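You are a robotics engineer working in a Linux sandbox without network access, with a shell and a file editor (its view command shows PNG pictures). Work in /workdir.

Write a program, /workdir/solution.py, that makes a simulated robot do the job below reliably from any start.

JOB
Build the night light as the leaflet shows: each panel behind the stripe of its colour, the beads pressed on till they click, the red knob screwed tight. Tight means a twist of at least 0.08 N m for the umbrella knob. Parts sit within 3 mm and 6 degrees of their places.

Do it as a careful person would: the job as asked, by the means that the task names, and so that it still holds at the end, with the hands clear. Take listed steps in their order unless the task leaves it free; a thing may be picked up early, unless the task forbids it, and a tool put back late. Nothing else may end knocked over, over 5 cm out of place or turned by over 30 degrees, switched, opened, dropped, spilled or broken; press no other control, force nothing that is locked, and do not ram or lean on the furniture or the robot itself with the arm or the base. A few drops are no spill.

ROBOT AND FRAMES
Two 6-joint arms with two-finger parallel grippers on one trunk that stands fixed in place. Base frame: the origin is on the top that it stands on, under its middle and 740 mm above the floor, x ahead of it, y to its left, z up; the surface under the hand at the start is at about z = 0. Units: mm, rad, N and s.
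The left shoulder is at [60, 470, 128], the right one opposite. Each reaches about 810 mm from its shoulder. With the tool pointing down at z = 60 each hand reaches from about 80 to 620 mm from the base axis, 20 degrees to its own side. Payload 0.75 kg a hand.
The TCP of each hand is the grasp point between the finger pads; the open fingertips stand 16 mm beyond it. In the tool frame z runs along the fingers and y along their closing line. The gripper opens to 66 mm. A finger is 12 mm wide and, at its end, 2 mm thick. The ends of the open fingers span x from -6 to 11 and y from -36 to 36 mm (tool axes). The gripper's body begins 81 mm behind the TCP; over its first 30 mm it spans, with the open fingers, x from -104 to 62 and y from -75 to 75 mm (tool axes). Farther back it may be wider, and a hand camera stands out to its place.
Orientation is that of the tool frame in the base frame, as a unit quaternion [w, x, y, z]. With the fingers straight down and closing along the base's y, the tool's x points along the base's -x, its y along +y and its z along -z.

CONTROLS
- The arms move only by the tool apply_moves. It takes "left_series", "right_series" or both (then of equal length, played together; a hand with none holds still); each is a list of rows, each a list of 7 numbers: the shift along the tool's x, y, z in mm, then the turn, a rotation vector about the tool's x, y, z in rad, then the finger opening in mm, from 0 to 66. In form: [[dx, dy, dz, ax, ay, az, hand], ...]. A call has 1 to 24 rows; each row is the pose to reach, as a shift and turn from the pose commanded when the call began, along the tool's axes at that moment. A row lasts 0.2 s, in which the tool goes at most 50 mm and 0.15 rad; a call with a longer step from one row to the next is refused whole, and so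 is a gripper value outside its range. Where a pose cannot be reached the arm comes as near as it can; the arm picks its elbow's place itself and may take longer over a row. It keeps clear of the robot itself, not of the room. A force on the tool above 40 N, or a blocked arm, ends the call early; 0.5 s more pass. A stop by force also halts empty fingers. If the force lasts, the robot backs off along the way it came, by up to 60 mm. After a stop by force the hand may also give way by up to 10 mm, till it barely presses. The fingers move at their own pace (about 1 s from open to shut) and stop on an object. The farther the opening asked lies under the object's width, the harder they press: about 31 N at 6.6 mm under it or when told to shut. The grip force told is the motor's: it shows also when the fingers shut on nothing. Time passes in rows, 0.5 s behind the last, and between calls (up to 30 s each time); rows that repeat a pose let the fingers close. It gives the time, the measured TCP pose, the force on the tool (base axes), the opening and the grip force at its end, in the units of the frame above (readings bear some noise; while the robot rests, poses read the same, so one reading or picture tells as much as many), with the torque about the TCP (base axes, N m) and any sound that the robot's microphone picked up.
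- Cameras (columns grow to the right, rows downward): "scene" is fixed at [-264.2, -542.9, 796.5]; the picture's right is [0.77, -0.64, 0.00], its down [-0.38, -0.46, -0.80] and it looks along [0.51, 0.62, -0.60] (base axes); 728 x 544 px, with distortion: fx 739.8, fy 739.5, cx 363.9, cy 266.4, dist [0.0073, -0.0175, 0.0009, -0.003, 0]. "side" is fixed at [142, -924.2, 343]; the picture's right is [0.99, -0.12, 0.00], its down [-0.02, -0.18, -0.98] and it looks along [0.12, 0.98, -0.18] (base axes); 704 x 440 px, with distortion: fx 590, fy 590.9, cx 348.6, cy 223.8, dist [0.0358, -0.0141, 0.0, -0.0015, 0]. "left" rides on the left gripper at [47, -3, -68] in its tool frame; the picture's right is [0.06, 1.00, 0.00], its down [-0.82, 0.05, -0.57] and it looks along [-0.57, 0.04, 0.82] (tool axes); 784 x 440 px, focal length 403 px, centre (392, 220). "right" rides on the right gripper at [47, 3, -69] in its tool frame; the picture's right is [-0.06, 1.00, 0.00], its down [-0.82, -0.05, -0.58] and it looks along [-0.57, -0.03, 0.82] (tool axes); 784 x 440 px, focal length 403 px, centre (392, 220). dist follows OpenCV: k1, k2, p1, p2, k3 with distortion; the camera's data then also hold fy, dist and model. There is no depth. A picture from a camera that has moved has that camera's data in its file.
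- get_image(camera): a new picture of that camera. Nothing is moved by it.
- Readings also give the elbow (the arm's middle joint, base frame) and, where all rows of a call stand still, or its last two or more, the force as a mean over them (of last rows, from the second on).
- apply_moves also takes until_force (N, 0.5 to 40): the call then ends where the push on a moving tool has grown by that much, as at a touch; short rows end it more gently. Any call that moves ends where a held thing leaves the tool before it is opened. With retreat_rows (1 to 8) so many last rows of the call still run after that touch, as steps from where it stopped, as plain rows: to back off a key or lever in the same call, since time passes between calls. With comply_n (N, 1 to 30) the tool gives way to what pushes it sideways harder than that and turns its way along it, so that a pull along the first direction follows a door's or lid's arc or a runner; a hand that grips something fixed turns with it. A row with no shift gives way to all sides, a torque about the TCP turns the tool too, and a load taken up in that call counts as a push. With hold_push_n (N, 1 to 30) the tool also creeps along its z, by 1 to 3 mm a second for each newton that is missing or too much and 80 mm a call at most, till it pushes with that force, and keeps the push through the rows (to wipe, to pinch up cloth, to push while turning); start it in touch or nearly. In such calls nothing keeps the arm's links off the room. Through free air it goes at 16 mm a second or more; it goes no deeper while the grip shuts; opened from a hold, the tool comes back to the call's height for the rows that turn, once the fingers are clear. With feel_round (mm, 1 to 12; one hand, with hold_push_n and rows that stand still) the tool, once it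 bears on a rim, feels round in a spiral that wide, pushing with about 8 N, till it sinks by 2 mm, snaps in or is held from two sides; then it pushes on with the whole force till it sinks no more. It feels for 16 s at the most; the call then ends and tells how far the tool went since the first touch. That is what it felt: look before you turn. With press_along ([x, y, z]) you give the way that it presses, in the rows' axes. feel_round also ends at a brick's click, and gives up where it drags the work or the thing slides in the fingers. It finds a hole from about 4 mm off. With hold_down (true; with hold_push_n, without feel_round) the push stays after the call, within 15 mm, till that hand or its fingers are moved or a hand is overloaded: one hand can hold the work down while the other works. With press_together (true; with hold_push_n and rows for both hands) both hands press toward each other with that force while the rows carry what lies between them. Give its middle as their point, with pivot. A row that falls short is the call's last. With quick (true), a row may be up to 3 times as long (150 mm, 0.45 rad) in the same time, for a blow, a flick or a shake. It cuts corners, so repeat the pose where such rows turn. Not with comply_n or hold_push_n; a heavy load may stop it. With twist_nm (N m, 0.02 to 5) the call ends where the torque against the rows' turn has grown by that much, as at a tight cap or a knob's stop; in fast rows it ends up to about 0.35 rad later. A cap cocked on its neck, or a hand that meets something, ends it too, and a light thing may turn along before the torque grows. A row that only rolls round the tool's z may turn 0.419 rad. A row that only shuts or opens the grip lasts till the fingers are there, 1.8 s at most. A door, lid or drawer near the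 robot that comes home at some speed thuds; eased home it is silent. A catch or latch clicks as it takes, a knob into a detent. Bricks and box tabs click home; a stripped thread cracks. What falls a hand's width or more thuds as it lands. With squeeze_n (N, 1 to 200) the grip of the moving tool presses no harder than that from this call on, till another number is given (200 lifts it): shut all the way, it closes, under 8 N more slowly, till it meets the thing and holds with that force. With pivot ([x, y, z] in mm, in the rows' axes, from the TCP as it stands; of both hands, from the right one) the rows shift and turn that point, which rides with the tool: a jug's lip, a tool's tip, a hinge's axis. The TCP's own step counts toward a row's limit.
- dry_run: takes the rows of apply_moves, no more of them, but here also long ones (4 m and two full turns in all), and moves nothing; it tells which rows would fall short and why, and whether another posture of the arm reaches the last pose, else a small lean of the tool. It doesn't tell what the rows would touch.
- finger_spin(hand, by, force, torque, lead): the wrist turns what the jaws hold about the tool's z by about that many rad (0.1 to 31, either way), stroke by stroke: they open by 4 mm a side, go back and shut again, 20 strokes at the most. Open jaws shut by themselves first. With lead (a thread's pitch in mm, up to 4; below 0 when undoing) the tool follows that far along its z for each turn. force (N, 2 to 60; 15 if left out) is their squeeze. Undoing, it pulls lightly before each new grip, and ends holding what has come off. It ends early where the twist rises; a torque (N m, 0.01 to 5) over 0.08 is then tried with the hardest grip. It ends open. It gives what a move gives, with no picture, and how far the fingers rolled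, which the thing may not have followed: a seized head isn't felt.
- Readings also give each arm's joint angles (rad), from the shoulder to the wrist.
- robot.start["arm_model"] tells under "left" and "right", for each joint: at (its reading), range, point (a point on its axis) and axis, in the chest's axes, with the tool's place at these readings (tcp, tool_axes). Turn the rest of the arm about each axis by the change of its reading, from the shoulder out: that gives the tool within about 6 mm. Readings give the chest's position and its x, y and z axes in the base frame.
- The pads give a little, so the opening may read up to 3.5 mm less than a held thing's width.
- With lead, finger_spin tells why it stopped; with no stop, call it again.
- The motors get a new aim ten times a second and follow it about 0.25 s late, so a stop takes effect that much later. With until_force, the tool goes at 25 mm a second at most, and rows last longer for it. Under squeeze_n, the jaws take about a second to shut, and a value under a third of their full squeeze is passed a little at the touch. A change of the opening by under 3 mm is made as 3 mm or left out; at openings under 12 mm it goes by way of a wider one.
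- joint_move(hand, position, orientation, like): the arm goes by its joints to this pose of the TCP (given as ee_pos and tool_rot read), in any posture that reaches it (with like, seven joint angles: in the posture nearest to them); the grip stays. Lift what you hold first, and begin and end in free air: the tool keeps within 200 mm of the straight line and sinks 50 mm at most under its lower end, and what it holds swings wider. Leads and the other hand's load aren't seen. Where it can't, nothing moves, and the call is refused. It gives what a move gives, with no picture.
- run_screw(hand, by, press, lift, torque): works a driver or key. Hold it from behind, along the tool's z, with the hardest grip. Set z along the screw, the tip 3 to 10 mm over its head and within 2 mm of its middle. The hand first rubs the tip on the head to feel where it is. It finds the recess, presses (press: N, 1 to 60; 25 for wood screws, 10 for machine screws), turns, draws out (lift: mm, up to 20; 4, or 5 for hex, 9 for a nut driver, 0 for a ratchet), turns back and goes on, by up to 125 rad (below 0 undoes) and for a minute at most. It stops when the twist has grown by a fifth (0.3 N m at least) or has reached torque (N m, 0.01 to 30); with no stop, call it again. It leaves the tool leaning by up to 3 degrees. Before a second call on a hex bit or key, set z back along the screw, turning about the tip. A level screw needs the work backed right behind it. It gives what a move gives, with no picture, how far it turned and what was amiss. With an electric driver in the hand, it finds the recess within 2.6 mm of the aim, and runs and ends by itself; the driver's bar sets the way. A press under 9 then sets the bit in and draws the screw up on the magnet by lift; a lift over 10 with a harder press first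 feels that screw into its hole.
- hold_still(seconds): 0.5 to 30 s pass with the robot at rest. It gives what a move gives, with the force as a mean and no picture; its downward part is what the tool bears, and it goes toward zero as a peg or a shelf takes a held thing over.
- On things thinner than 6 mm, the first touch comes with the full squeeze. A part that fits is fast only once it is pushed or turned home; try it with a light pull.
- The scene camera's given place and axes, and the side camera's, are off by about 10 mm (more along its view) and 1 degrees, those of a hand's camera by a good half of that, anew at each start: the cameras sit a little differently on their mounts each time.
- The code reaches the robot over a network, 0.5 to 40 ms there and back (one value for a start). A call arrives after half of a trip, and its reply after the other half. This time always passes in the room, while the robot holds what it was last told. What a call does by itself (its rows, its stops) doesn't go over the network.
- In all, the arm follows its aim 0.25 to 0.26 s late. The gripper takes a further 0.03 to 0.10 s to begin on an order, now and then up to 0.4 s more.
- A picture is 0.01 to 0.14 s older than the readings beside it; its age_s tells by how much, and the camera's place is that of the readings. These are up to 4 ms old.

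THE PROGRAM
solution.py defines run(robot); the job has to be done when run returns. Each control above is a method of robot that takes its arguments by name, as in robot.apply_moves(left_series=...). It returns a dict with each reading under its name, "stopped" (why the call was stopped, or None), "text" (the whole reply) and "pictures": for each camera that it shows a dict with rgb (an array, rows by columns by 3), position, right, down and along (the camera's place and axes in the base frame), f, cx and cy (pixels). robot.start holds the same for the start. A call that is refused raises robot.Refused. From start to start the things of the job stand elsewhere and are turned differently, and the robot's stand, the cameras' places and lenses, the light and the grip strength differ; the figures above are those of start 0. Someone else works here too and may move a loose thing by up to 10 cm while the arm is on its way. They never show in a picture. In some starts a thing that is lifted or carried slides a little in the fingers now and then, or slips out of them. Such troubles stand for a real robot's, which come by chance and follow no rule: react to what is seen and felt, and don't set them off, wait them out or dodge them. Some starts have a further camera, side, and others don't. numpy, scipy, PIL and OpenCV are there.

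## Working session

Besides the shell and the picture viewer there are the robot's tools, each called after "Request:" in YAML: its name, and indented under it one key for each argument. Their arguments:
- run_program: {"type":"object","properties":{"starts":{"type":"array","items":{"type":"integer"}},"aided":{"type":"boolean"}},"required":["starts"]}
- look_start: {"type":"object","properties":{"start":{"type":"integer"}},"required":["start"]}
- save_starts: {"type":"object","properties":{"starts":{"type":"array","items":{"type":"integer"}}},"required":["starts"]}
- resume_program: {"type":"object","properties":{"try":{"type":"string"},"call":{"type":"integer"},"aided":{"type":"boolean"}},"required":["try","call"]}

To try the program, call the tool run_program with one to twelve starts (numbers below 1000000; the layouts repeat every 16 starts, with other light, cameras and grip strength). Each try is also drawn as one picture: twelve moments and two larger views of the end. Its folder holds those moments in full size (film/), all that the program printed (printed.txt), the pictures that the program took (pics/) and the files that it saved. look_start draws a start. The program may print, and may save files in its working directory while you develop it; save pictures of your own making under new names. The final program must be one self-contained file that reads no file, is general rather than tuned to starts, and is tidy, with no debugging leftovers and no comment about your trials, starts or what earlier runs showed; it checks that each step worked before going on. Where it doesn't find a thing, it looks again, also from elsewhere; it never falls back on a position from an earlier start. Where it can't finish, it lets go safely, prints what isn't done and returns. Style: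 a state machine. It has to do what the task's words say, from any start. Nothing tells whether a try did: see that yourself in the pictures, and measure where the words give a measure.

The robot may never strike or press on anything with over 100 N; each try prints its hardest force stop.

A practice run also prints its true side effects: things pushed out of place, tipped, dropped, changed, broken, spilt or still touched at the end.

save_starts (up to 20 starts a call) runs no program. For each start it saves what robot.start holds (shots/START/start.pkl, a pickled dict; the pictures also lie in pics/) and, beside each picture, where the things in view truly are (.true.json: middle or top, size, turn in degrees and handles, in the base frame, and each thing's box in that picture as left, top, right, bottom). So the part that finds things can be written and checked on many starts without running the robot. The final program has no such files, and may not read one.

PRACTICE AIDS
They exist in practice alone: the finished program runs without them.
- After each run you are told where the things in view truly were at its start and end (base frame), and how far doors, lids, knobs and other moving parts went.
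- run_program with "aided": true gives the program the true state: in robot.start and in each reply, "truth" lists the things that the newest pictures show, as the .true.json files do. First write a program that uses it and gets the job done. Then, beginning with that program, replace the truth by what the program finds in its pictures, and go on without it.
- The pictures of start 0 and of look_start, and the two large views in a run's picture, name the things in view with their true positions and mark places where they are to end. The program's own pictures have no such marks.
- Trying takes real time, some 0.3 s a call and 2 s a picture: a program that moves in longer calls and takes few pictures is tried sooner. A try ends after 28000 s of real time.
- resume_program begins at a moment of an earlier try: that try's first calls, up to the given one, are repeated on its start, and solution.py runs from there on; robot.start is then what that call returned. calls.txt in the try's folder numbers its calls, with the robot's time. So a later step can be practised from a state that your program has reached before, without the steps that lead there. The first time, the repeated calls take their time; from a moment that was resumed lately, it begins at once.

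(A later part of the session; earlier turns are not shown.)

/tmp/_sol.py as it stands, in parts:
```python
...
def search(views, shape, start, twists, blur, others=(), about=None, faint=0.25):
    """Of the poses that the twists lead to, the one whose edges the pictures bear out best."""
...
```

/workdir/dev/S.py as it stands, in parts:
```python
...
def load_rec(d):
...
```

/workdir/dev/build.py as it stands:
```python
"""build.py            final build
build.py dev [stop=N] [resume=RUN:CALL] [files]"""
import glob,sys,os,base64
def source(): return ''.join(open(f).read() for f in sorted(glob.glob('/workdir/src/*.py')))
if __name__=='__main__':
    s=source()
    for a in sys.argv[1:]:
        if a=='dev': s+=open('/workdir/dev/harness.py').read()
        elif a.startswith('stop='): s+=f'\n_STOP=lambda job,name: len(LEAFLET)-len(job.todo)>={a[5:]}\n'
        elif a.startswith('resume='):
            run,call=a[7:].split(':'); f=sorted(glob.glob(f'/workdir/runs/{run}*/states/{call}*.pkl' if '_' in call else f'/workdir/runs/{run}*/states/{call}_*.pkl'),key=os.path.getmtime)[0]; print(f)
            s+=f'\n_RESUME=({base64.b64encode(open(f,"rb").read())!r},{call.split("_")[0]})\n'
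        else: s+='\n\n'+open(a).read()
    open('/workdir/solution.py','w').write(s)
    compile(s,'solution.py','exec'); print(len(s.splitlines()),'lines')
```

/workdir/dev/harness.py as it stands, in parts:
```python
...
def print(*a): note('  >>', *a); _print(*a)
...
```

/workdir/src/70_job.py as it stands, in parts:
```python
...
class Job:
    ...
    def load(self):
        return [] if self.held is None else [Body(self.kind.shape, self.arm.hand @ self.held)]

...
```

View /workdir/v/a.png

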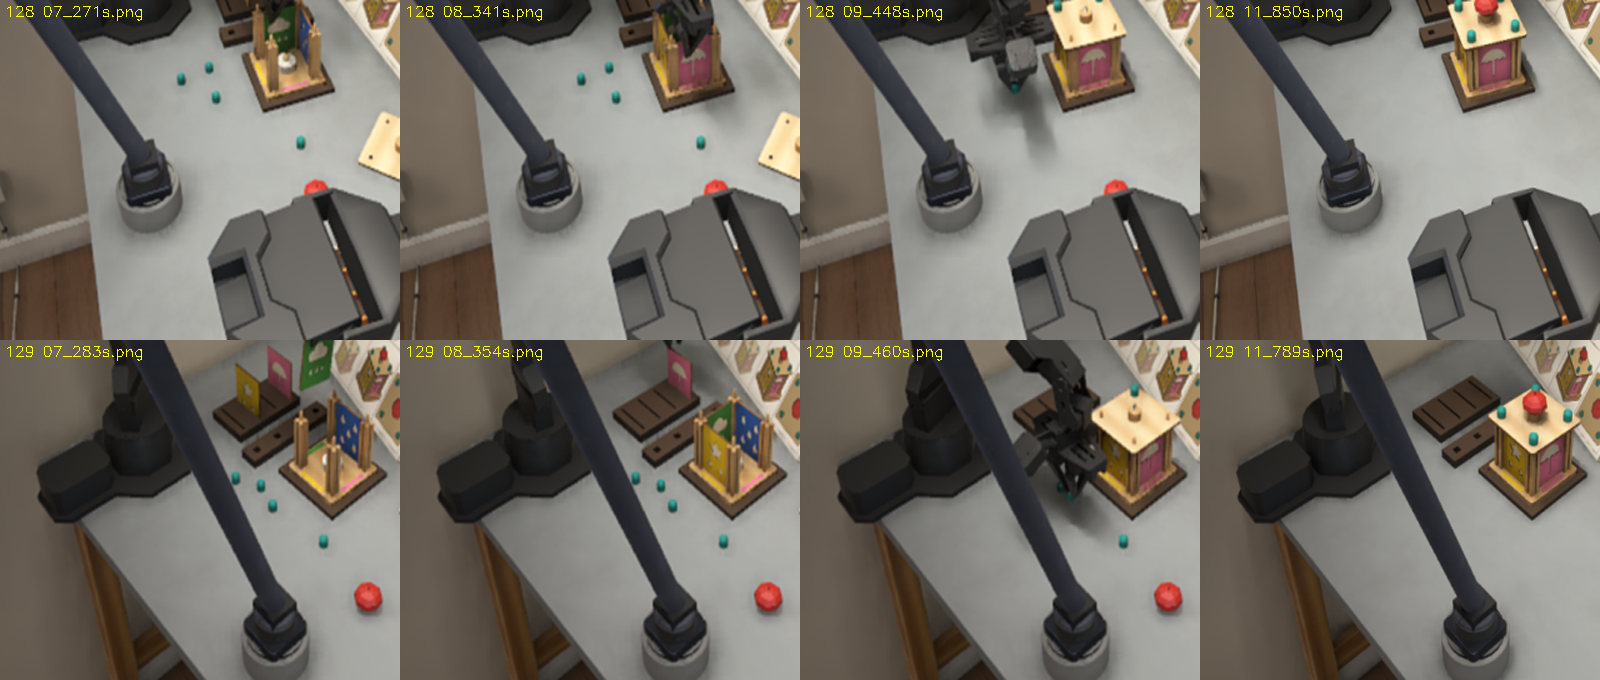

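Request:
run_program:
  starts: [4805,17926,52231,90328,133337,204810,318411,450012,577773,688894,799999,912352]

```text
start 4805: the program ran to its end; ended at 921 s after 550 calls; force stops 0; side effects: none; picture: runs/039_start4805/film.png
truly, at the start (base frame, mm): battery light middle [142.0, 75.0, 21.0], turned -85.0 degrees; corner post middle [222.0, 315.0, 64.0], turned -90.0 degrees; corner post middle [274.0, 315.0, 64.0], turned -90.0 degrees; corner post middle [326.0, 315.0, 64.0], turned -90.0 degrees; corner post middle [378.0, 315.0, 64.0], turned -90.0 degrees; side panel middle [321.0, 410.0, 48.0], turned -90.0 degrees; side panel middle [237.0, 410.0, 48.0], turned -90.0 degrees; side panel middle [363.0, 410.0, 48.0], turned -90.0 degrees; side panel middle [279.0, 410.0, 48.0], turned -90.0 degrees; roof plate middle [476.0, -53.0, 15.0], turned -103.0 degrees; cap bead middle [138.0, 249.0, 9.0], turned -83.0 degrees; cap bead middle [177.0, 236.0, 9.0], turned -61.0 degrees; cap bead middle [148.0, 165.0, 9.0], turned 156.0 degrees; cap bead middle [268.0, 71.0, 9.0], turned -82.0 degrees; umbrella knob middle [225.0, -12.0, 18.0], turned 126.0 degrees; night light base middle [300.0, 185.0, 9.0], turned -90.0 degrees
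truly, at the end (base frame, mm): battery light middle [300.0, 184.0, 26.0], turned -55.0 degrees; corner post middle [343.0, 227.0, 66.0], turned -90.0 degrees; corner post middle [259.0, 228.0, 66.0], turned -91.0 degrees; corner post middle [257.0, 144.0, 66.0], turned -91.0 degrees; corner post middle [341.0, 142.0, 66.0], turned -91.0 degrees; side panel middle [342.0, 183.0, 63.0], turned 88.0 degrees; side panel middle [301.0, 227.0, 63.0], turned 178.0 degrees; side panel middle [299.0, 143.0, 63.0], turned -2.0 degrees; side panel middle [258.0, 186.0, 63.0], turned -92.0 degrees; roof plate middle [301.0, 185.0, 123.0], turned -91.0 degrees; cap bead middle [259.0, 228.0, 123.0], turned -55.0 degrees; cap bead middle [257.0, 144.0, 123.0], turned 12.0 degrees; cap bead middle [343.0, 227.0, 123.0], turned -175.0 degrees; cap bead middle [341.0, 142.0, 123.0], turned -84.0 degrees; umbrella knob middle [301.0, 185.0, 147.0], turned 148.0 degrees; paint case middle [310.0, -445.0, 26.0], turned -90.0 degrees
The night light is built.

start 17926: the program ran to its end; ended at 851 s after 557 calls; force stops 0; side effects: none; picture: runs/039_start17926/film.png
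truly, at the start (base frame, mm): battery light middle [135.0, 112.0, 21.0], turned -79.0 degrees; corner post middle [222.0, 315.0, 64.0], turned -90.0 degrees; corner post middle [274.0, 315.0, 64.0], turned -90.0 degrees; corner post middle [326.0, 315.0, 64.0], turned -90.0 degrees; corner post middle [378.0, 315.0, 64.0], turned -90.0 degrees; side panel middle [321.0, 410.0, 48.0], turned -90.0 degrees; side panel middle [237.0, 410.0, 48.0], turned -90.0 degrees; side panel middle [363.0, 410.0, 48.0], turned -90.0 degrees; side panel middle [279.0, 410.0, 48.0], turned -90.0 degrees; roof plate middle [313.0, -85.0, 15.0], turned -80.0 degrees; cap bead middle [139.0, 195.0, 9.0], turned 108.0 degrees; cap bead middle [157.0, 231.0, 9.0], turned 12.0 degrees; cap bead middle [294.0, 48.0, 9.0], turned -105.0 degrees; cap bead middle [205.0, 39.0, 9.0], turned -70.0 degrees; umbrella knob middle [144.0, 32.0, 18.0], turned 157.0 degrees; paint case middle [310.0, -445.0, 26.0], turned -90.0 degrees
truly, at the end (base frame, mm): battery light middle [301.0, 184.0, 26.0], turned -48.0 degrees; corner post middle [343.0, 226.0, 66.0], turned -90.0 degrees; corner post middle [342.0, 142.0, 66.0], turned -91.0 degrees; corner post middle [259.0, 227.0, 66.0], turned -89.0 degrees; corner post middle [258.0, 143.0, 66.0], turned 180.0 degrees; side panel middle [343.0, 184.0, 63.0], turned 89.0 degrees; side panel middle [301.0, 226.0, 63.0], turned -1.0 degrees; side panel middle [300.0, 142.0, 63.0], turned -1.0 degrees; side panel middle [258.0, 184.0, 63.0], turned 89.0 degrees; roof plate middle [300.0, 185.0, 123.0], turned -91.0 degrees; cap bead middle [343.0, 226.0, 123.0], turned 138.0 degrees; cap bead middle [258.0, 143.0, 123.0], turned 27.0 degrees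; cap bead middle [342.0, 142.0, 123.0], turned -88.0 degrees; cap bead middle [259.0, 227.0, 123.0], turned -55.0 degrees; umbrella knob middle [300.0, 185.0, 147.0], turned -167.0 degrees; paint case middle [310.0, -445.0, 26.0], turned -90.0 degrees
post, choose: the part cannot be reached
pink panel, take: the part has shifted in the fingers
The night light is built.

start 52231: the program ran to its end; ended at 832 s after 537 calls; force stops 0; side effects: none; picture: runs/039_start52231/film.png
truly, at the start (base frame, mm): battery light middle [125.0, 131.0, 21.0], turned -89.0 degrees; corner post middle [222.0, 315.0, 64.0], turned -90.0 degrees; corner post middle [274.0, 315.0, 64.0], turned -90.0 degrees; corner post middle [326.0, 315.0, 64.0], turned -90.0 degrees; corner post middle [378.0, 315.0, 64.0], turned -90.0 degrees; side panel middle [321.0, 410.0, 48.0], turned -90.0 degrees; side panel middle [237.0, 410.0, 48.0], turned -90.0 degrees; side panel middle [363.0, 410.0, 48.0], turned -90.0 degrees; side panel middle [279.0, 410.0, 48.0], turned -90.0 degrees; roof plate middle [446.0, -35.0, 15.0], turned -154.0 degrees; cap bead middle [188.0, 392.0, 9.0], turned 152.0 degrees; cap bead middle [149.0, 198.0, 9.0], turned -128.0 degrees; cap bead middle [159.0, 254.0, 9.0], turned -93.0 degrees; cap bead middle [268.0, 15.0, 9.0], turned -110.0 degrees; umbrella knob middle [130.0, 54.0, 18.0], turned -81.0 degrees; paint case middle [310.0, -445.0, 26.0], turned -90.0 degrees
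truly, at the end (base frame, mm): battery light middle [300.0, 185.0, 26.0], turned -60.0 degrees; corner post middle [343.0, 226.0, 66.0], turned -91.0 degrees; corner post middle [259.0, 228.0, 66.0], turned -91.0 degrees; corner post middle [257.0, 144.0, 66.0], turned -91.0 degrees; corner post middle [341.0, 142.0, 66.0], turned -90.0 degrees; side panel middle [342.0, 184.0, 63.0], turned 88.0 degrees; side panel middle [301.0, 227.0, 63.0], turned -2.0 degrees; side panel middle [299.0, 143.0, 63.0], turned -1.0 degrees; side panel middle [258.0, 187.0, 63.0], turned -92.0 degrees; roof plate middle [299.0, 185.0, 123.0], turned 179.0 degrees; cap bead middle [259.0, 228.0, 123.0], turned 135.0 degrees; cap bead middle [257.0, 144.0, 123.0], turned -114.0 degrees; cap bead middle [341.0, 143.0, 123.0], turned -76.0 degrees; cap bead middle [343.0, 226.0, 123.0], turned -82.0 degrees; umbrella knob middle [299.0, 185.0, 147.0], turned -62.0 degrees; paint case middle [310.0, -445.0, 26.0], turned -90.0 degrees
The night light is built.

start 90328: the program ran to its end; ended at 855 s after 542 calls; force stops 0; side effects: none; picture: runs/039_start90328/film.png
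truly, at the start (base frame, mm): battery light middle [153.0, 63.0, 21.0], turned -114.0 degrees; corner post middle [222.0, 315.0, 64.0], turned -90.0 degrees; corner post middle [274.0, 315.0, 64.0], turned -90.0 degrees; corner post middle [326.0, 315.0, 64.0], turned -90.0 degrees; corner post middle [378.0, 315.0, 64.0], turned -90.0 degrees; side panel middle [321.0, 410.0, 48.0], turned -90.0 degrees; side panel middle [237.0, 410.0, 48.0], turned -90.0 degrees; side panel middle [363.0, 410.0, 48.0], turned -90.0 degrees; side panel middle [279.0, 410.0, 48.0], turned -90.0 degrees; roof plate middle [470.0, -54.0, 15.0], turned -176.0 degrees; cap bead middle [86.0, 279.0, 9.0], turned 115.0 degrees; cap bead middle [162.0, 242.0, 9.0], turned -73.0 degrees; cap bead middle [162.0, 176.0, 9.0], turned -123.0 degrees; cap bead middle [263.0, 10.0, 9.0], turned 86.0 degrees; umbrella knob middle [217.0, -48.0, 18.0], turned -70.0 degrees; paint case middle [310.0, -445.0, 26.0], turned -90.0 degrees
truly, at the end (base frame, mm): battery light middle [300.0, 185.0, 26.0], turned -84.0 degrees; corner post middle [343.0, 226.0, 66.0], turned -91.0 degrees; corner post middle [259.0, 228.0, 66.0], turned -89.0 degrees; corner post middle [257.0, 144.0, 66.0], turned -91.0 degrees; corner post middle [341.0, 142.0, 66.0], turned -91.0 degrees; side panel middle [342.0, 184.0, 63.0], turned 88.0 degrees; side panel middle [301.0, 227.0, 63.0], turned -1.0 degrees; side panel middle [300.0, 143.0, 63.0], turned -2.0 degrees; side panel middle [258.0, 186.0, 63.0], turned -92.0 degrees; roof plate middle [301.0, 185.0, 123.0], turned 179.0 degrees; cap bead middle [259.0, 228.0, 123.0], turned 145.0 degrees; cap bead middle [341.0, 142.0, 123.0], turned 16.0 degrees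; cap bead middle [257.0, 144.0, 123.0], turned -48.0 degrees; cap bead middle [343.0, 226.0, 123.0], turned 115.0 degrees; umbrella knob middle [301.0, 185.0, 147.0], turned -46.0 degrees; paint case middle [310.0, -445.0, 26.0], turned -90.0 degrees
The night light is built.

start 133337: the program ran to its end; ended at 844 s after 557 calls; force stops 0; side effects: none; picture: runs/039_start133337/film.png
truly, at the start (base frame, mm): battery light middle [232.0, 54.0, 21.0], turned -83.0 degrees; corner post middle [222.0, 315.0, 64.0], turned -90.0 degrees; corner post middle [274.0, 315.0, 64.0], turned -90.0 degrees; corner post middle [326.0, 315.0, 64.0], turned -90.0 degrees; corner post middle [378.0, 315.0, 64.0], turned -90.0 degrees; side panel middle [321.0, 410.0, 48.0], turned -90.0 degrees; side panel middle [237.0, 410.0, 48.0], turned -90.0 degrees; side panel middle [363.0, 410.0, 48.0], turned -90.0 degrees; side panel middle [279.0, 410.0, 48.0], turned -90.0 degrees; roof plate middle [376.0, -70.0, 15.0], turned 37.0 degrees; cap bead middle [110.0, 193.0, 9.0], turned 155.0 degrees; cap bead middle [167.0, 225.0, 9.0], turned -86.0 degrees; cap bead middle [198.0, 262.0, 9.0], turned -104.0 degrees; cap bead middle [185.0, 110.0, 9.0], turned -64.0 degrees; umbrella knob middle [141.0, 42.0, 18.0], turned -126.0 degrees; paint case middle [310.0, -445.0, 26.0], turned -90.0 degrees
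truly, at the end (base frame, mm): battery light middle [300.0, 185.0, 26.0], turned -65.0 degrees; corner post middle [343.0, 226.0, 66.0], turned -91.0 degrees; corner post middle [259.0, 228.0, 66.0], turned -91.0 degrees; corner post middle [257.0, 144.0, 66.0], turned 179.0 degrees; corner post middle [341.0, 142.0, 66.0], turned -91.0 degrees; side panel middle [342.0, 184.0, 63.0], turned 88.0 degrees; side panel middle [301.0, 227.0, 63.0], turned -2.0 degrees; side panel middle [299.0, 143.0, 63.0], turned -2.0 degrees; side panel middle [258.0, 186.0, 63.0], turned -92.0 degrees; roof plate middle [300.0, 185.0, 123.0], turned 88.0 degrees; cap bead middle [343.0, 226.0, 123.0], turned -176.0 degrees; cap bead middle [259.0, 228.0, 123.0], turned -12.0 degrees; cap bead middle [341.0, 142.0, 123.0], turned -105.0 degrees; cap bead middle [257.0, 144.0, 123.0], turned -21.0 degrees; umbrella knob middle [300.0, 185.0, 147.0], turned -107.0 degrees; paint case middle [310.0, -445.0, 26.0], turned -90.0 degrees
The night light is built.

start 204810: the program ran to its end; ended at 857 s after 532 calls; force stops 0; side effects: none; picture: runs/039_start204810/film.png
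truly, at the start (base frame, mm): battery light middle [124.0, 168.0, 21.0], turned -108.0 degrees; corner post middle [222.0, 315.0, 64.0], turned -90.0 degrees; corner post middle [274.0, 315.0, 64.0], turned -90.0 degrees; corner post middle [326.0, 315.0, 64.0], turned -90.0 degrees; corner post middle [378.0, 315.0, 64.0], turned -90.0 degrees; side panel middle [321.0, 410.0, 48.0], turned -90.0 degrees; side panel middle [237.0, 410.0, 48.0], turned -90.0 degrees; side panel middle [363.0, 410.0, 48.0], turned -90.0 degrees; side panel middle [279.0, 410.0, 48.0], turned -90.0 degrees; roof plate middle [360.0, -44.0, 15.0], turned -160.0 degrees; cap bead middle [115.0, 260.0, 9.0], turned -126.0 degrees; cap bead middle [173.0, 252.0, 9.0], turned -101.0 degrees; cap bead middle [137.0, 222.0, 9.0], turned 76.0 degrees; cap bead middle [170.0, 90.0, 9.0], turned -79.0 degrees; umbrella knob middle [211.0, -13.0, 18.0], turned -95.0 degrees; paint case middle [310.0, -445.0, 26.0], turned -90.0 degrees
truly, at the end (base frame, mm): battery light middle [299.0, 184.0, 26.0], turned -81.0 degrees; corner post middle [342.0, 226.0, 66.0], turned -90.0 degrees; corner post middle [258.0, 227.0, 66.0], turned -90.0 degrees; corner post middle [257.0, 143.0, 66.0], turned -90.0 degrees; corner post middle [341.0, 142.0, 66.0], turned -90.0 degrees; side panel middle [342.0, 183.0, 63.0], turned 89.0 degrees; side panel middle [300.0, 227.0, 63.0], turned -1.0 degrees; side panel middle [298.0, 143.0, 63.0], turned -1.0 degrees; side panel middle [257.0, 185.0, 63.0], turned -91.0 degrees; roof plate middle [299.0, 185.0, 123.0], turned 180.0 degrees; cap bead middle [342.0, 226.0, 123.0], turned -96.0 degrees; cap bead middle [341.0, 142.0, 123.0], turned -12.0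 degrees; cap bead middle [258.0, 227.0, 123.0], turned 106.0 degrees; cap bead middle [257.0, 143.0, 123.0], turned -49.0 degrees; umbrella knob middle [299.0, 185.0, 147.0], turned -59.0 degrees; paint case middle [310.0, -445.0, 26.0], turned -90.0 degrees
The night light is built.

start 318411: the program ran to its end; ended at 880 s after 550 calls; force stops 0; side effects: none; picture: runs/039_start318411/film.png
truly, at the start (base frame, mm): battery light middle [137.0, 110.0, 21.0], turned -60.0 degrees; corner post middle [222.0, 315.0, 64.0], turned -90.0 degrees; corner post middle [274.0, 315.0, 64.0], turned -90.0 degrees; corner post middle [326.0, 315.0, 64.0], turned -90.0 degrees; corner post middle [378.0, 315.0, 64.0], turned -90.0 degrees; side panel middle [321.0, 410.0, 48.0], turned -90.0 degrees; side panel middle [237.0, 410.0, 48.0], turned -90.0 degrees; side panel middle [363.0, 410.0, 48.0], turned -90.0 degrees; side panel middle [279.0, 410.0, 48.0], turned -90.0 degrees; roof plate middle [345.0, -11.0, 15.0], turned -16.0 degrees; cap bead middle [156.0, 245.0, 9.0], turned -54.0 degrees; cap bead middle [196.0, 246.0, 9.0], turned -70.0 degrees; cap bead middle [153.0, 181.0, 9.0], turned 96.0 degrees; cap bead middle [208.0, 81.0, 9.0], turned -88.0 degrees; umbrella knob middle [226.0, 28.0, 18.0], turned -80.0 degrees; paint case middle [310.0, -445.0, 26.0], turned -90.0 degrees
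truly, at the end (base frame, mm): battery light middle [300.0, 185.0, 26.0], turned -15.0 degrees; corner post middle [343.0, 226.0, 66.0], turned -89.0 degrees; corner post middle [259.0, 228.0, 66.0], turned -89.0 degrees; corner post middle [257.0, 144.0, 66.0], turned -91.0 degrees; corner post middle [341.0, 142.0, 66.0], turned -91.0 degrees; side panel middle [342.0, 183.0, 63.0], turned 89.0 degrees; side panel middle [301.0, 227.0, 63.0], turned -1.0 degrees; side panel middle [299.0, 143.0, 63.0], turned -1.0 degrees; side panel middle [258.0, 186.0, 63.0], turned -91.0 degrees; roof plate middle [300.0, 185.0, 123.0], turned -1.0 degrees; cap bead middle [259.0, 228.0, 123.0], turned -39.0 degrees; cap bead middle [257.0, 144.0, 123.0], turned -72.0 degrees; cap bead middle [343.0, 226.0, 123.0], turned 127.0 degrees; cap bead middle [341.0, 142.0, 123.0], turned -73.0 degrees; umbrella knob middle [300.0, 185.0, 147.0], turned -61.0 degrees; paint case middle [310.0, -445.0, 26.0], turned -90.0 degrees
bead, take: the part is not between the fingers
The night light is built.

start 450012: the program ran to its end; ended at 982 s after 663 calls; force stops 0; side effects: none; picture: runs/039_start450012/film.png
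truly, at the start (base frame, mm): battery light middle [130.0, 139.0, 21.0], turned -65.0 degrees; corner post middle [222.0, 315.0, 64.0], turned -90.0 degrees; corner post middle [274.0, 315.0, 64.0], turned -90.0 degrees; corner post middle [326.0, 315.0, 64.0], turned -90.0 degrees; corner post middle [378.0, 315.0, 64.0], turned -90.0 degrees; side panel middle [321.0, 410.0, 48.0], turned -90.0 degrees; side panel middle [237.0, 410.0, 48.0], turned -90.0 degrees; side panel middle [363.0, 410.0, 48.0], turned -90.0 degrees; side panel middle [279.0, 410.0, 48.0], turned -90.0 degrees; roof plate middle [348.0, -31.0, 15.0], turned -23.0 degrees; cap bead middle [124.0, 215.0, 9.0], turned -75.0 degrees; cap bead middle [197.0, 207.0, 9.0], turned -105.0 degrees; cap bead middle [189.0, 73.0, 9.0], turned -101.0 degrees; cap bead middle [217.0, 25.0, 9.0], turned -102.0 degrees; umbrella knob middle [155.0, -12.0, 18.0], turned -116.0 degrees; night light base middle [300.0, 185.0, 9.0], turned -90.0 degrees
truly, at the end (base frame, mm): battery light middle [294.0, 185.0, 30.0], turned -34.0 degrees; corner post middle [339.0, 227.0, 67.0], turned -90.0 degrees; corner post middle [255.0, 227.0, 73.0], turned -90.0 degrees; corner post middle [255.0, 143.0, 73.0], turned -90.0 degrees; corner post middle [339.0, 143.0, 67.0], turned -90.0 degrees; side panel middle [339.0, 185.0, 64.0], turned 90.0 degrees; side panel middle [297.0, 227.0, 67.0], turned 0.0 degrees; side panel middle [297.0, 143.0, 67.0], turned 0.0 degrees; side panel middle [255.0, 185.0, 70.0], turned 90.0 degrees; roof plate middle [302.0, 185.0, 127.0], turned 0.0 degrees; cap bead middle [260.0, 227.0, 131.0], turned -46.0 degrees; cap bead middle [343.0, 143.0, 124.0], turned -104.0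 degrees; cap bead middle [260.0, 143.0, 131.0], turned -71.0 degrees; cap bead middle [344.0, 227.0, 124.0], turned -72.0 degrees; umbrella knob middle [304.0, 185.0, 156.0], turned 109.0 degrees; paint case middle [310.0, -445.0, 26.0], turned -90.0 degrees
knob, regrip: the knob is not on the stud
knob, seek: the part is nowhere to be seen
knob, seek: the part is nowhere to be seen
knob, seek: the part is nowhere to be seen
Not done: knob

start 577773: the program ran to its end; ended at 826 s after 530 calls; force stops 0; side effects: none; picture: runs/039_start577773/film.png
truly, at the start (base frame, mm): battery light middle [118.0, 90.0, 21.0], turned -102.0 degrees; corner post middle [222.0, 315.0, 64.0], turned -90.0 degrees; corner post middle [274.0, 315.0, 64.0], turned -90.0 degrees; corner post middle [326.0, 315.0, 64.0], turned -90.0 degrees; corner post middle [378.0, 315.0, 64.0], turned -90.0 degrees; side panel middle [321.0, 410.0, 48.0], turned -90.0 degrees; side panel middle [237.0, 410.0, 48.0], turned -90.0 degrees; side panel middle [363.0, 410.0, 48.0], turned -90.0 degrees; side panel middle [279.0, 410.0, 48.0], turned -90.0 degrees; roof plate middle [334.0, 5.0, 15.0], turned -107.0 degrees; cap bead middle [110.0, 261.0, 9.0], turned 42.0 degrees; cap bead middle [180.0, 282.0, 9.0], turned 27.0 degrees; cap bead middle [156.0, 209.0, 9.0], turned -70.0 degrees; cap bead middle [195.0, 229.0, 9.0], turned -119.0 degrees; umbrella knob middle [199.0, 49.0, 18.0], turned -153.0 degrees; paint case middle [310.0, -445.0, 26.0], turned -90.0 degrees
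truly, at the end (base frame, mm): corner post middle [343.0, 226.0, 66.0], turned -91.0 degrees; corner post middle [259.0, 228.0, 66.0], turned -91.0 degrees; corner post middle [257.0, 144.0, 66.0], turned 179.0 degrees; corner post middle [341.0, 142.0, 66.0], turned -90.0 degrees; side panel middle [342.0, 184.0, 63.0], turned 88.0 degrees; side panel middle [301.0, 227.0, 63.0], turned 178.0 degrees; side panel middle [298.0, 143.0, 63.0], turned 178.0 degrees; side panel middle [258.0, 186.0, 63.0], turned -92.0 degrees; roof plate middle [300.0, 185.0, 123.0], turned -92.0 degrees; cap bead middle [343.0, 226.0, 123.0], turned 70.0 degrees; cap bead middle [257.0, 144.0, 123.0], turned 102.0 degrees; cap bead middle [259.0, 228.0, 123.0], turned 4.0 degrees; cap bead middle [341.0, 142.0, 123.0], turned -104.0 degrees; umbrella knob middle [300.0, 185.0, 147.0], turned -138.0 degrees; paint case middle [310.0, -445.0, 26.0], turned -90.0 degrees; leaflet middle [619.0, -465.0, 133.0], turned -90.0 degrees
The night light is built.

start 688894: the program ran to its end; ended at 786 s after 533 calls; force stops 0; side effects: none; picture: runs/039_start688894/film.png
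truly, at the start (base frame, mm): battery light middle [164.0, 52.0, 21.0], turned 84.0 degrees; corner post middle [222.0, 315.0, 64.0], turned -90.0 degrees; corner post middle [274.0, 315.0, 64.0], turned -90.0 degrees; corner post middle [326.0, 315.0, 64.0], turned -90.0 degrees; corner post middle [378.0, 315.0, 64.0], turned -90.0 degrees; side panel middle [321.0, 410.0, 48.0], turned -90.0 degrees; side panel middle [237.0, 410.0, 48.0], turned -90.0 degrees; side panel middle [363.0, 410.0, 48.0], turned -90.0 degrees; side panel middle [279.0, 410.0, 48.0], turned -90.0 degrees; roof plate middle [337.0, -57.0, 15.0], turned -115.0 degrees; cap bead middle [133.0, 271.0, 9.0], turned -143.0 degrees; cap bead middle [178.0, 335.0, 9.0], turned -163.0 degrees; cap bead middle [189.0, 254.0, 9.0], turned -42.0 degrees; cap bead middle [263.0, 66.0, 9.0], turned -108.0 degrees; umbrella knob middle [101.0, 82.0, 18.0], turned 8.0 degrees; paint case middle [310.0, -445.0, 26.0], turned -90.0 degrees
truly, at the end (base frame, mm): battery light middle [301.0, 185.0, 26.0], turned 111.0 degrees; corner post middle [343.0, 226.0, 66.0], turned -91.0 degrees; corner post middle [259.0, 228.0, 66.0], turned -90.0 degrees; corner post middle [257.0, 144.0, 66.0], turned -92.0 degrees; corner post middle [342.0, 142.0, 66.0], turned -91.0 degrees; side panel middle [342.0, 183.0, 63.0], turned -91.0 degrees; side panel middle [302.0, 227.0, 63.0], turned -1.0 degrees; side panel middle [300.0, 143.0, 63.0], turned -2.0 degrees; side panel middle [258.0, 185.0, 63.0], turned -92.0 degrees; roof plate middle [301.0, 185.0, 123.0], turned -91.0 degrees; cap bead middle [343.0, 226.0, 123.0], turned -113.0 degrees; cap bead middle [259.0, 228.0, 123.0], turned -179.0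 degrees; cap bead middle [342.0, 142.0, 123.0], turned 16.0 degrees; cap bead middle [257.0, 144.0, 123.0], turned -110.0 degrees; umbrella knob middle [301.0, 185.0, 147.0], turned 74.0 degrees; paint case middle [310.0, -445.0, 26.0], turned -90.0 degrees
The night light is built.

start 799999: the program ran to its end; ended at 820 s after 577 calls; force stops 0; side effects: none; picture: runs/039_start799999/film.png
truly, at the start (base frame, mm): battery light middle [131.0, 175.0, 21.0], turned -53.0 degrees; corner post middle [222.0, 315.0, 64.0], turned -90.0 degrees; corner post middle [274.0, 315.0, 64.0], turned -90.0 degrees; corner post middle [326.0, 315.0, 64.0], turned -90.0 degrees; corner post middle [378.0, 315.0, 64.0], turned -90.0 degrees; side panel middle [321.0, 410.0, 48.0], turned -90.0 degrees; side panel middle [237.0, 410.0, 48.0], turned -90.0 degrees; side panel middle [363.0, 410.0, 48.0], turned -90.0 degrees; side panel middle [279.0, 410.0, 48.0], turned -90.0 degrees; roof plate middle [365.0, -27.0, 15.0], turned 67.0 degrees; cap bead middle [158.0, 304.0, 9.0], turned -77.0 degrees; cap bead middle [186.0, 249.0, 9.0], turned -109.0 degrees; cap bead middle [202.0, 165.0, 9.0], turned -96.0 degrees; cap bead middle [263.0, 81.0, 9.0], turned 7.0 degrees; umbrella knob middle [193.0, 65.0, 18.0], turned 151.0 degrees; night light base middle [300.0, 185.0, 9.0], turned -90.0 degrees
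truly, at the end (base frame, mm): battery light middle [300.0, 184.0, 26.0], turned -30.0 degrees; corner post middle [343.0, 226.0, 66.0], turned -91.0 degrees; corner post middle [259.0, 228.0, 66.0], turned -91.0 degrees; corner post middle [257.0, 144.0, 66.0], turned -91.0 degrees; corner post middle [341.0, 142.0, 66.0], turned -91.0 degrees; side panel middle [342.0, 184.0, 63.0], turned -92.0 degrees; side panel middle [301.0, 227.0, 63.0], turned 178.0 degrees; side panel middle [298.0, 143.0, 63.0], turned -2.0 degrees; side panel middle [258.0, 185.0, 63.0], turned -92.0 degrees; roof plate middle [300.0, 185.0, 123.0], turned 88.0 degrees; cap bead middle [343.0, 226.0, 123.0], turned -50.0 degrees; cap bead middle [259.0, 228.0, 123.0], turned -34.0 degrees; cap bead middle [341.0, 142.0, 123.0], turned -98.0 degrees; cap bead middle [257.0, 144.0, 123.0], turned 21.0 degrees; umbrella knob middle [300.0, 185.0, 147.0], turned 178.0 degrees; paint case middle [310.0, -445.0, 26.0], turned -90.0 degrees
The night light is built.

start 912352: the program ran to its end; ended at 817 s after 567 calls; force stops 0; side effects: none; picture: runs/039_start912352/film.png
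truly, at the start (base frame, mm): battery light middle [147.0, 48.0, 21.0], turned -29.0 degrees; corner post middle [222.0, 315.0, 64.0], turned -90.0 degrees; corner post middle [274.0, 315.0, 64.0], turned -90.0 degrees; corner post middle [326.0, 315.0, 64.0], turned -90.0 degrees; corner post middle [378.0, 315.0, 64.0], turned -90.0 degrees; side panel middle [321.0, 410.0, 48.0], turned -90.0 degrees; side panel middle [237.0, 410.0, 48.0], turned -90.0 degrees; side panel middle [363.0, 410.0, 48.0], turned -90.0 degrees; side panel middle [279.0, 410.0, 48.0], turned -90.0 degrees; roof plate middle [434.0, -50.0, 15.0], turned 43.0 degrees; cap bead middle [99.0, 237.0, 9.0], turned -3.0 degrees; cap bead middle [157.0, 247.0, 9.0], turned -117.0 degrees; cap bead middle [152.0, 171.0, 9.0], turned -55.0 degrees; cap bead middle [269.0, 21.0, 9.0], turned -111.0 degrees; umbrella knob middle [258.0, -86.0, 18.0], turned -98.0 degrees; paint case middle [310.0, -445.0, 26.0], turned -90.0 degrees
truly, at the end (base frame, mm): battery light middle [300.0, 185.0, 26.0], turned 9.0 degrees; corner post middle [343.0, 226.0, 66.0], turned -91.0 degrees; corner post middle [259.0, 228.0, 66.0], turned -91.0 degrees; corner post middle [257.0, 144.0, 66.0], turned -91.0 degrees; corner post middle [341.0, 142.0, 66.0], turned -91.0 degrees; side panel middle [342.0, 184.0, 63.0], turned 88.0 degrees; side panel middle [302.0, 227.0, 63.0], turned -2.0 degrees; side panel middle [299.0, 143.0, 63.0], turned -2.0 degrees; side panel middle [258.0, 186.0, 63.0], turned -92.0 degrees; roof plate middle [300.0, 185.0, 123.0], turned 90.0 degrees; cap bead middle [259.0, 228.0, 123.0], turned 26.0 degrees; cap bead middle [341.0, 142.0, 123.0], turned -29.0 degrees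; cap bead middle [257.0, 144.0, 123.0], turned -41.0 degrees; cap bead middle [343.0, 226.0, 123.0], turned -99.0 degrees; umbrella knob middle [300.0, 185.0, 147.0], turned -91.0 degrees; paint case middle [310.0, -445.0, 26.0], turned -90.0 degrees
The night light is built.
```

```bash
cd /workdir/runs/039_start450012 && head -3 calls.txt | cut -c1-300; n=$(grep -n finger_spin calls.txt | head -1 | cut -d: -f1); sed -n "$((n-12)),$((n+22))p" calls.txt | cut -c1-220; ls pics | tail -60 | grep png | tr '\n' ' '
```

```text
1 2.2 s joint_move
2 3.6 s joint_move
3 3.6 s get_image
513 545.4 s apply_moves
514 545.4 s get_image
515 546.7 s apply_moves
516 546.7 s get_image
517 550.9 s apply_moves
518 551.6 s joint_move
519 551.6 s get_image
520 552.7 s apply_moves
521 553.8 s apply_moves
522 553.8 s get_image
523 555.0 s apply_moves
524 555.0 s get_image
525 631.0 s finger_spin
526 631.0 s get_image
527 636.2 s apply_moves
528 637.0 s joint_move
529 637.0 s get_image
530 638.5 s apply_moves
531 642.3 s apply_moves
532 643.0 s joint_move
533 643.0 s get_image
534 650.1 s apply_moves
535 651.6 s apply_moves
536 652.3 s joint_move
537 652.4 s get_image
538 655.8 s apply_moves
539 656.5 s joint_move
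540 656.5 s get_image
541 661.4 s apply_moves
542 662.1 s joint_move
543 662.1 s get_image
544 667.6 s apply_moves
545 668.4 s joint_move
546 668.4 s get_image
547 675.1 s apply_moves
597_left.png 601_left.png 607_left.png 610_left.png 615_left.png 621_left.png 626_left.png 630_left.png 633_left.png 639_left.png 644_left.png 647_left.png 652_left.png 656_left.png 659_left.png 662_left.png 665_left.png 668_left.png 674_left.png 678_left.png 681_left.png 684_left.png 687_left.png 691_left.png 694_left.png 700_left.png 703_left.png 706_left.png 709_left.png 712_left.png 
```

```bash
cd /workdir/runs/039_start450012 && python3 - <<'EOF'
import glob,cv2,numpy as np,json
calls=[l.split() for l in open('calls.txt')]
gi=[int(c[0]) for c in calls if c[3]=='get_image']
P=sorted(glob.glob('pics/*_left.png'))[1:]
print(len(gi),len(P))
m=dict(zip(gi,P)); ims=[]
for n in (519,522,524,526,529,533):
    im=cv2.imread(m[n]); j=json.load(open(m[n][:-4]+'.json')); print(n,m[n],np.round(j['position'],1),np.round(j['along'],3))
    im=cv2.resize(im,None,fx=.66,fy=.66); cv2.putText(im,str(n),(4,18),0,.6,(0,255,255),2); ims.append(im)
cv2.imwrite('/workdir/v/a.png',np.vstack([np.hstack(ims[:3]),np.hstack(ims[3:])]))
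EOF
```

```text
239 239
519 pics/561_left.png [257.4 206.8 252. ] [ 0.498 -0.182 -0.848]
522 pics/564_left.png [258.2 206.2 241. ] [ 0.501 -0.181 -0.846]
524 pics/566_left.png [257.5 206.4 235.3] [ 0.501 -0.181 -0.846]
526 pics/569_left.png [329.8 221.9 248.2] [-0.431 -0.413 -0.802]
529 pics/572_left.png [267.5 225.6 262.5] [ 0.354 -0.41  -0.84 ]
533 pics/576_left.png [427.8 296.3 228.9] [-0.588 -0.547 -0.596]
```

View /workdir/v/a.png

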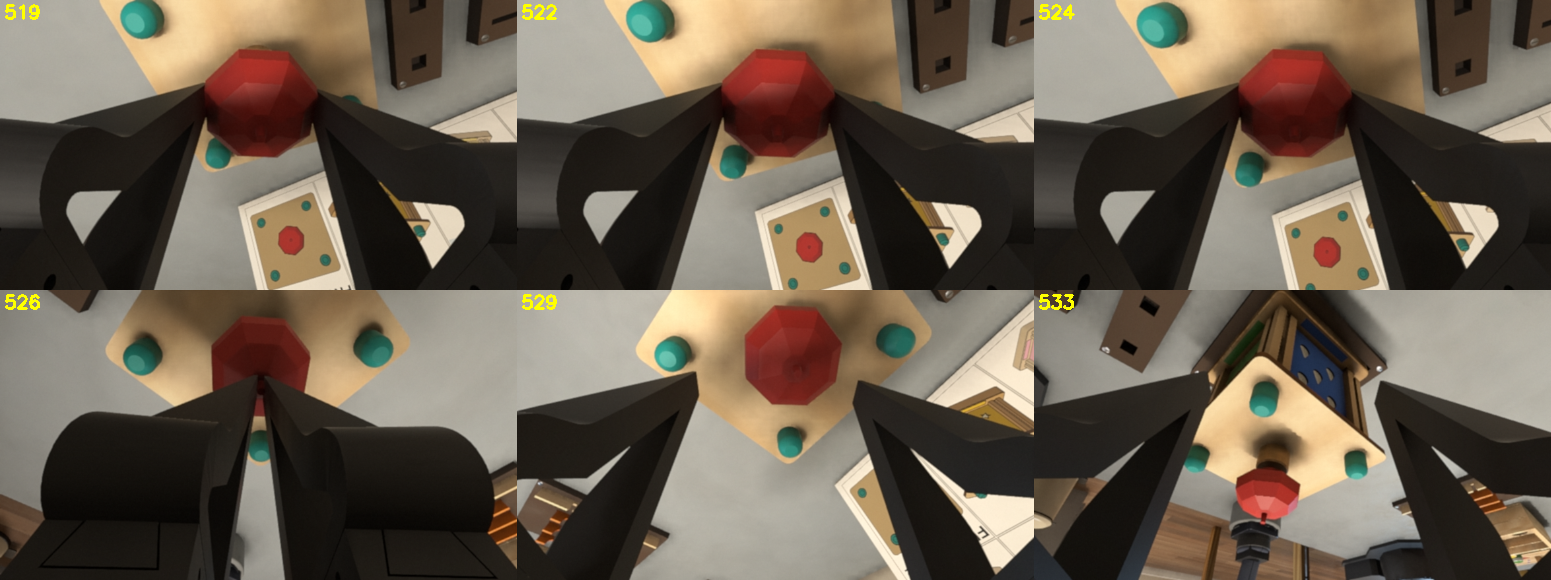

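```bash
cd /workdir/dev && export OMP_NUM_THREADS=1 && sed -n '/^def load_rec/,/^def /p' S.py | head -14; cat > t68.py <<'EOF'
from S import *
import glob,os,re
rows=[]
for d in sorted(glob.glob('/workdir/runs/03[34]_*')):
    name=os.path.basename(d); R=load_rec(name); prev=None; k=0
    for call,kw,r in R:
        if isinstance(r,tuple): continue
        if call=='finger_spin':
            p0,p1=np.array(prev['left_ee_pos']),np.array(r['left_ee_pos'])
            m=re.search(r'rolled: ([-\d.]+)',r['text']); s=re.search(r'strokes: (\d+)',r['text'])
            rows.append((name[9:],k,(p1-p0).round(1),round(r['time_s']-prev['time_s']),float(m[1]),int(s[1]),round(prev['left_contact_force'][2],1),round(r['left_contact_force'][2],1),round(prev['left_joint angles'][6],1),round(r['left_joint angles'][6],1),r['left_finger_gap'],str(r['stopped'])[4:9])); k+=1
        if call!='get_image': prev=r
for r in rows[::2]: print(*r)
D=np.array([r[2] for r in rows]); print(len(rows),D.mean(0),D.std(0),D.min(0),D.max(0))
EOF
python3 t68.py
```

```text
def load_rec(d):
    d=rundir(d); f=open(f'{d}/rec.pkl','rb'); R=[]
    while True:
        try: R.append(pickle.load(f))
        except EOFError: break
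    G=[r for n,k,r in R if n=='get_image' and not isinstance(r,tuple)]
    F=sorted([x for x in glob.glob(d+'/pics/*.png') if '/000_' not in x],key=lambda x:int(x.split('/')[-1].split('_')[0]))
    if G and any(p['rgb'] is None for p in G[0]['pictures'].values()):
        for r,x in zip(G,F[-len(G):]):
            for p in r['pictures'].values(): p['file']=x
    return R
def pic_of(r):
100 0 [ 2.8 -2.3 17.3] 71 8.901 4 8.0 4.4 0.0 0.4 2.4 grip 
100 2 [ 1.2  0.1 -1.3] 61 15.01 6 2.3 0.8 -0.1 -2.6 66.0 
101 0 [-0.3 -5.   2.1] 61 12.043 5 7.5 1.1 -0.0 -2.6 66.0 
101 2 [-1.8 -3.5  3.6] 71 7.522 5 2.2 2.1 -0.3 -2.5 65.7 
101 4 [-0.3  0.7 -1. ] 14 0.0 2 2.9 0.3 -0.1 -0.2 62.4 twist
102 1 [ 4.8 -3.  20.4] 74 11.868 5 1.9 3.7 -0.2 0.5 2.6 grip 
102 3 [ 2.8 -2.1 20.8] 66 5.603 4 3.1 0.8 -0.2 0.5 2.4 grip 
103 0 [-1.8 -2.3  5.4] 73 10.332 5 9.4 2.1 0.5 -2.7 65.5 
103 2 [ 0.4 -1.   3.6] 64 11.868 5 2.8 0.5 -0.2 -2.7 66.0 
104 0 [ 1.1 -0.7  1.4] 70 14.853 7 9.8 -0.7 -0.3 -2.6 66.0 
104 2 [ 5.7 -2.7 20.5] 80 8.901 4 2.6 2.4 0.0 0.6 2.6 grip 
105 0 [ 5.5 -4.8 20.1] 79 9.25 4 10.0 0.4 0.3 0.3 2.7 grip 
105 2 [ 2.3 -1.5  0.3] 69 12.776 7 2.7 0.8 -0.2 0.2 65.5 twist
106 1 [ 1.2 -5.8  5.2] 72 8.57 8 2.1 -0.7 -0.4 -2.6 66.0 
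106 3 [ 3.3 -3.6 21.6] 67 7.156 4 3.2 3.4 -0.3 -0.4 2.2 grip 
107 0 [ 2.9 -2.6  0.5] 67 14.678 7 6.9 -1.4 -0.6 -2.6 65.9 
107 2 [ 2.7  0.1 22.1] 76 8.552 4 2.7 0.1 -0.3 0.4 2.7 grip 
107 4 [ 0.5  0.5 -0.4] 13 0.122 2 2.9 -0.1 0.3 0.1 63.2 twist
108 1 [-3.4 -1.9  3.7] 71 9.652 5 3.0 0.9 -0.3 -2.7 65.9 
108 3 [ 0.8 -2.6  2.7] 47 4.241 4 2.7 0.2 -0.2 -0.4 65.5 twist
97 1 [ 5.8 -1.8 21.2] 72 8.727 4 2.6 3.0 -0.2 0.5 2.9 grip 
98 0 [-2.1 -0.8  3.2] 69 15.359 6 10.0 0.6 0.1 -2.6 66.0 
98 2 [ 2.1  0.1 -1.2] 71 13.683 7 3.3 1.2 -0.2 -0.8 66.0 twist
99 1 [-0.1 -6.3  8. ] 73 8.727 5 2.3 2.2 -0.1 -2.5 66.0 
99 3 [-0.7 -5.8  6. ] 84 8.5 5 3.2 1.7 -0.1 -2.6 65.5 
109 0 [ 4.3 -5.5 20.6] 72 6.597 4 3.4 2.4 -0.1 0.6 2.3 grip 
109 2 [-0.6 -2.8  0.6] 62 10.297 7 2.3 0.6 -0.2 -2.6 62.8 
110 0 [ 0.1  3.6 -2.8] 61 14.661 6 5.1 -0.5 -0.6 -2.7 65.7 
110 2 [ 1.2 -2.7 -2.2] 76 8.308 9 1.0 1.1 0.4 -1.5 65.5 twist
111 1 [ 2.5 -0.4  1.1] 78 18.675 7 2.7 0.1 0.3 -2.6 65.7 
112 0 [-3.4 -4.8  6.9] 62 8.744 5 4.3 0.4 -0.2 -2.6 66.0 
112 2 [ 1.4 -0.1 -1.9] 61 15.01 6 2.9 0.6 -0.2 -2.7 66.0 
113 0 [-0.1 -3.   2.4] 67 8.325 8 6.6 0.3 0.7 -2.5 66.0 
113 2 [-1.  -1.5  0.7] 62 8.727 7 2.6 0.0 -0.2 -2.6 66.0 
114 0 [-1.8 -4.6  5.5] 60 12.741 5 12.1 2.2 0.7 -2.6 66.0 
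114 2 [-1.4 -2.5  0.8] 64 12.217 5 2.4 0.7 0.2 -2.5 66.0 
115 0 [ 2.1 -5.8 -6.8] 71 8.081 5 9.4 1.1 -0.3 -2.8 65.9 
115 2 [ 0.3 -4.3 -1.3] 71 7.383 5 2.4 2.2 0.0 -2.5 65.9 
115 4 [ 5.7 -5.1  5.5] 71 7.016 5 1.8 0.1 0.3 0.4 65.9 twist
116 1 [-0.9 -4.3 19.2] 82 8.727 4 3.1 -0.9 -0.2 -1.0 2.7 grip 
116 3 [ 2.5 -2.4  6.7] 66 8.587 5 3.2 0.2 -0.3 -0.1 65.7 twist
117 1 [-1.5 -5.3 21. ] 74 7.173 4 2.1 0.5 -0.3 -1.1 2.5 grip 
117 3 [-3.3 -2.8  7.1] 70 7.854 5 3.0 -0.3 0.0 -2.5 66.0 
118 0 [ 4.4 -1.9 19.7] 72 8.727 4 5.7 1.8 -0.2 0.6 2.7 grip 
118 2 [-1.1 -1.1  0.6] 67 15.01 6 2.2 1.1 -0.3 -2.7 65.9 
119 0 [-1.5 -5.1  5.1] 70 9.093 5 6.2 1.4 0.2 -2.5 65.9 
119 2 [-3.  -4.1  2.5] 72 8.919 5 3.5 0.4 0.0 -2.5 65.9 
119 4 [ 0.7  0.  -0.8] 16 1.466 3 3.0 -0.9 -0.3 -2.4 62.8 twist
120 1 [ 0.7 -0.6 -0.7] 67 18.151 7 1.7 1.4 -0.2 -2.6 62.7 
120 3 [ 0.1  0.7 -1.2] 14 0.14 2 2.5 -1.8 -0.2 -0.4 63.0 twist
99 [ 0.46 -2.26  5.76] [2.31 2.26 8.1 ] [-3.7 -8.1 -6.9] [ 5.8  4.9 22.1]
```

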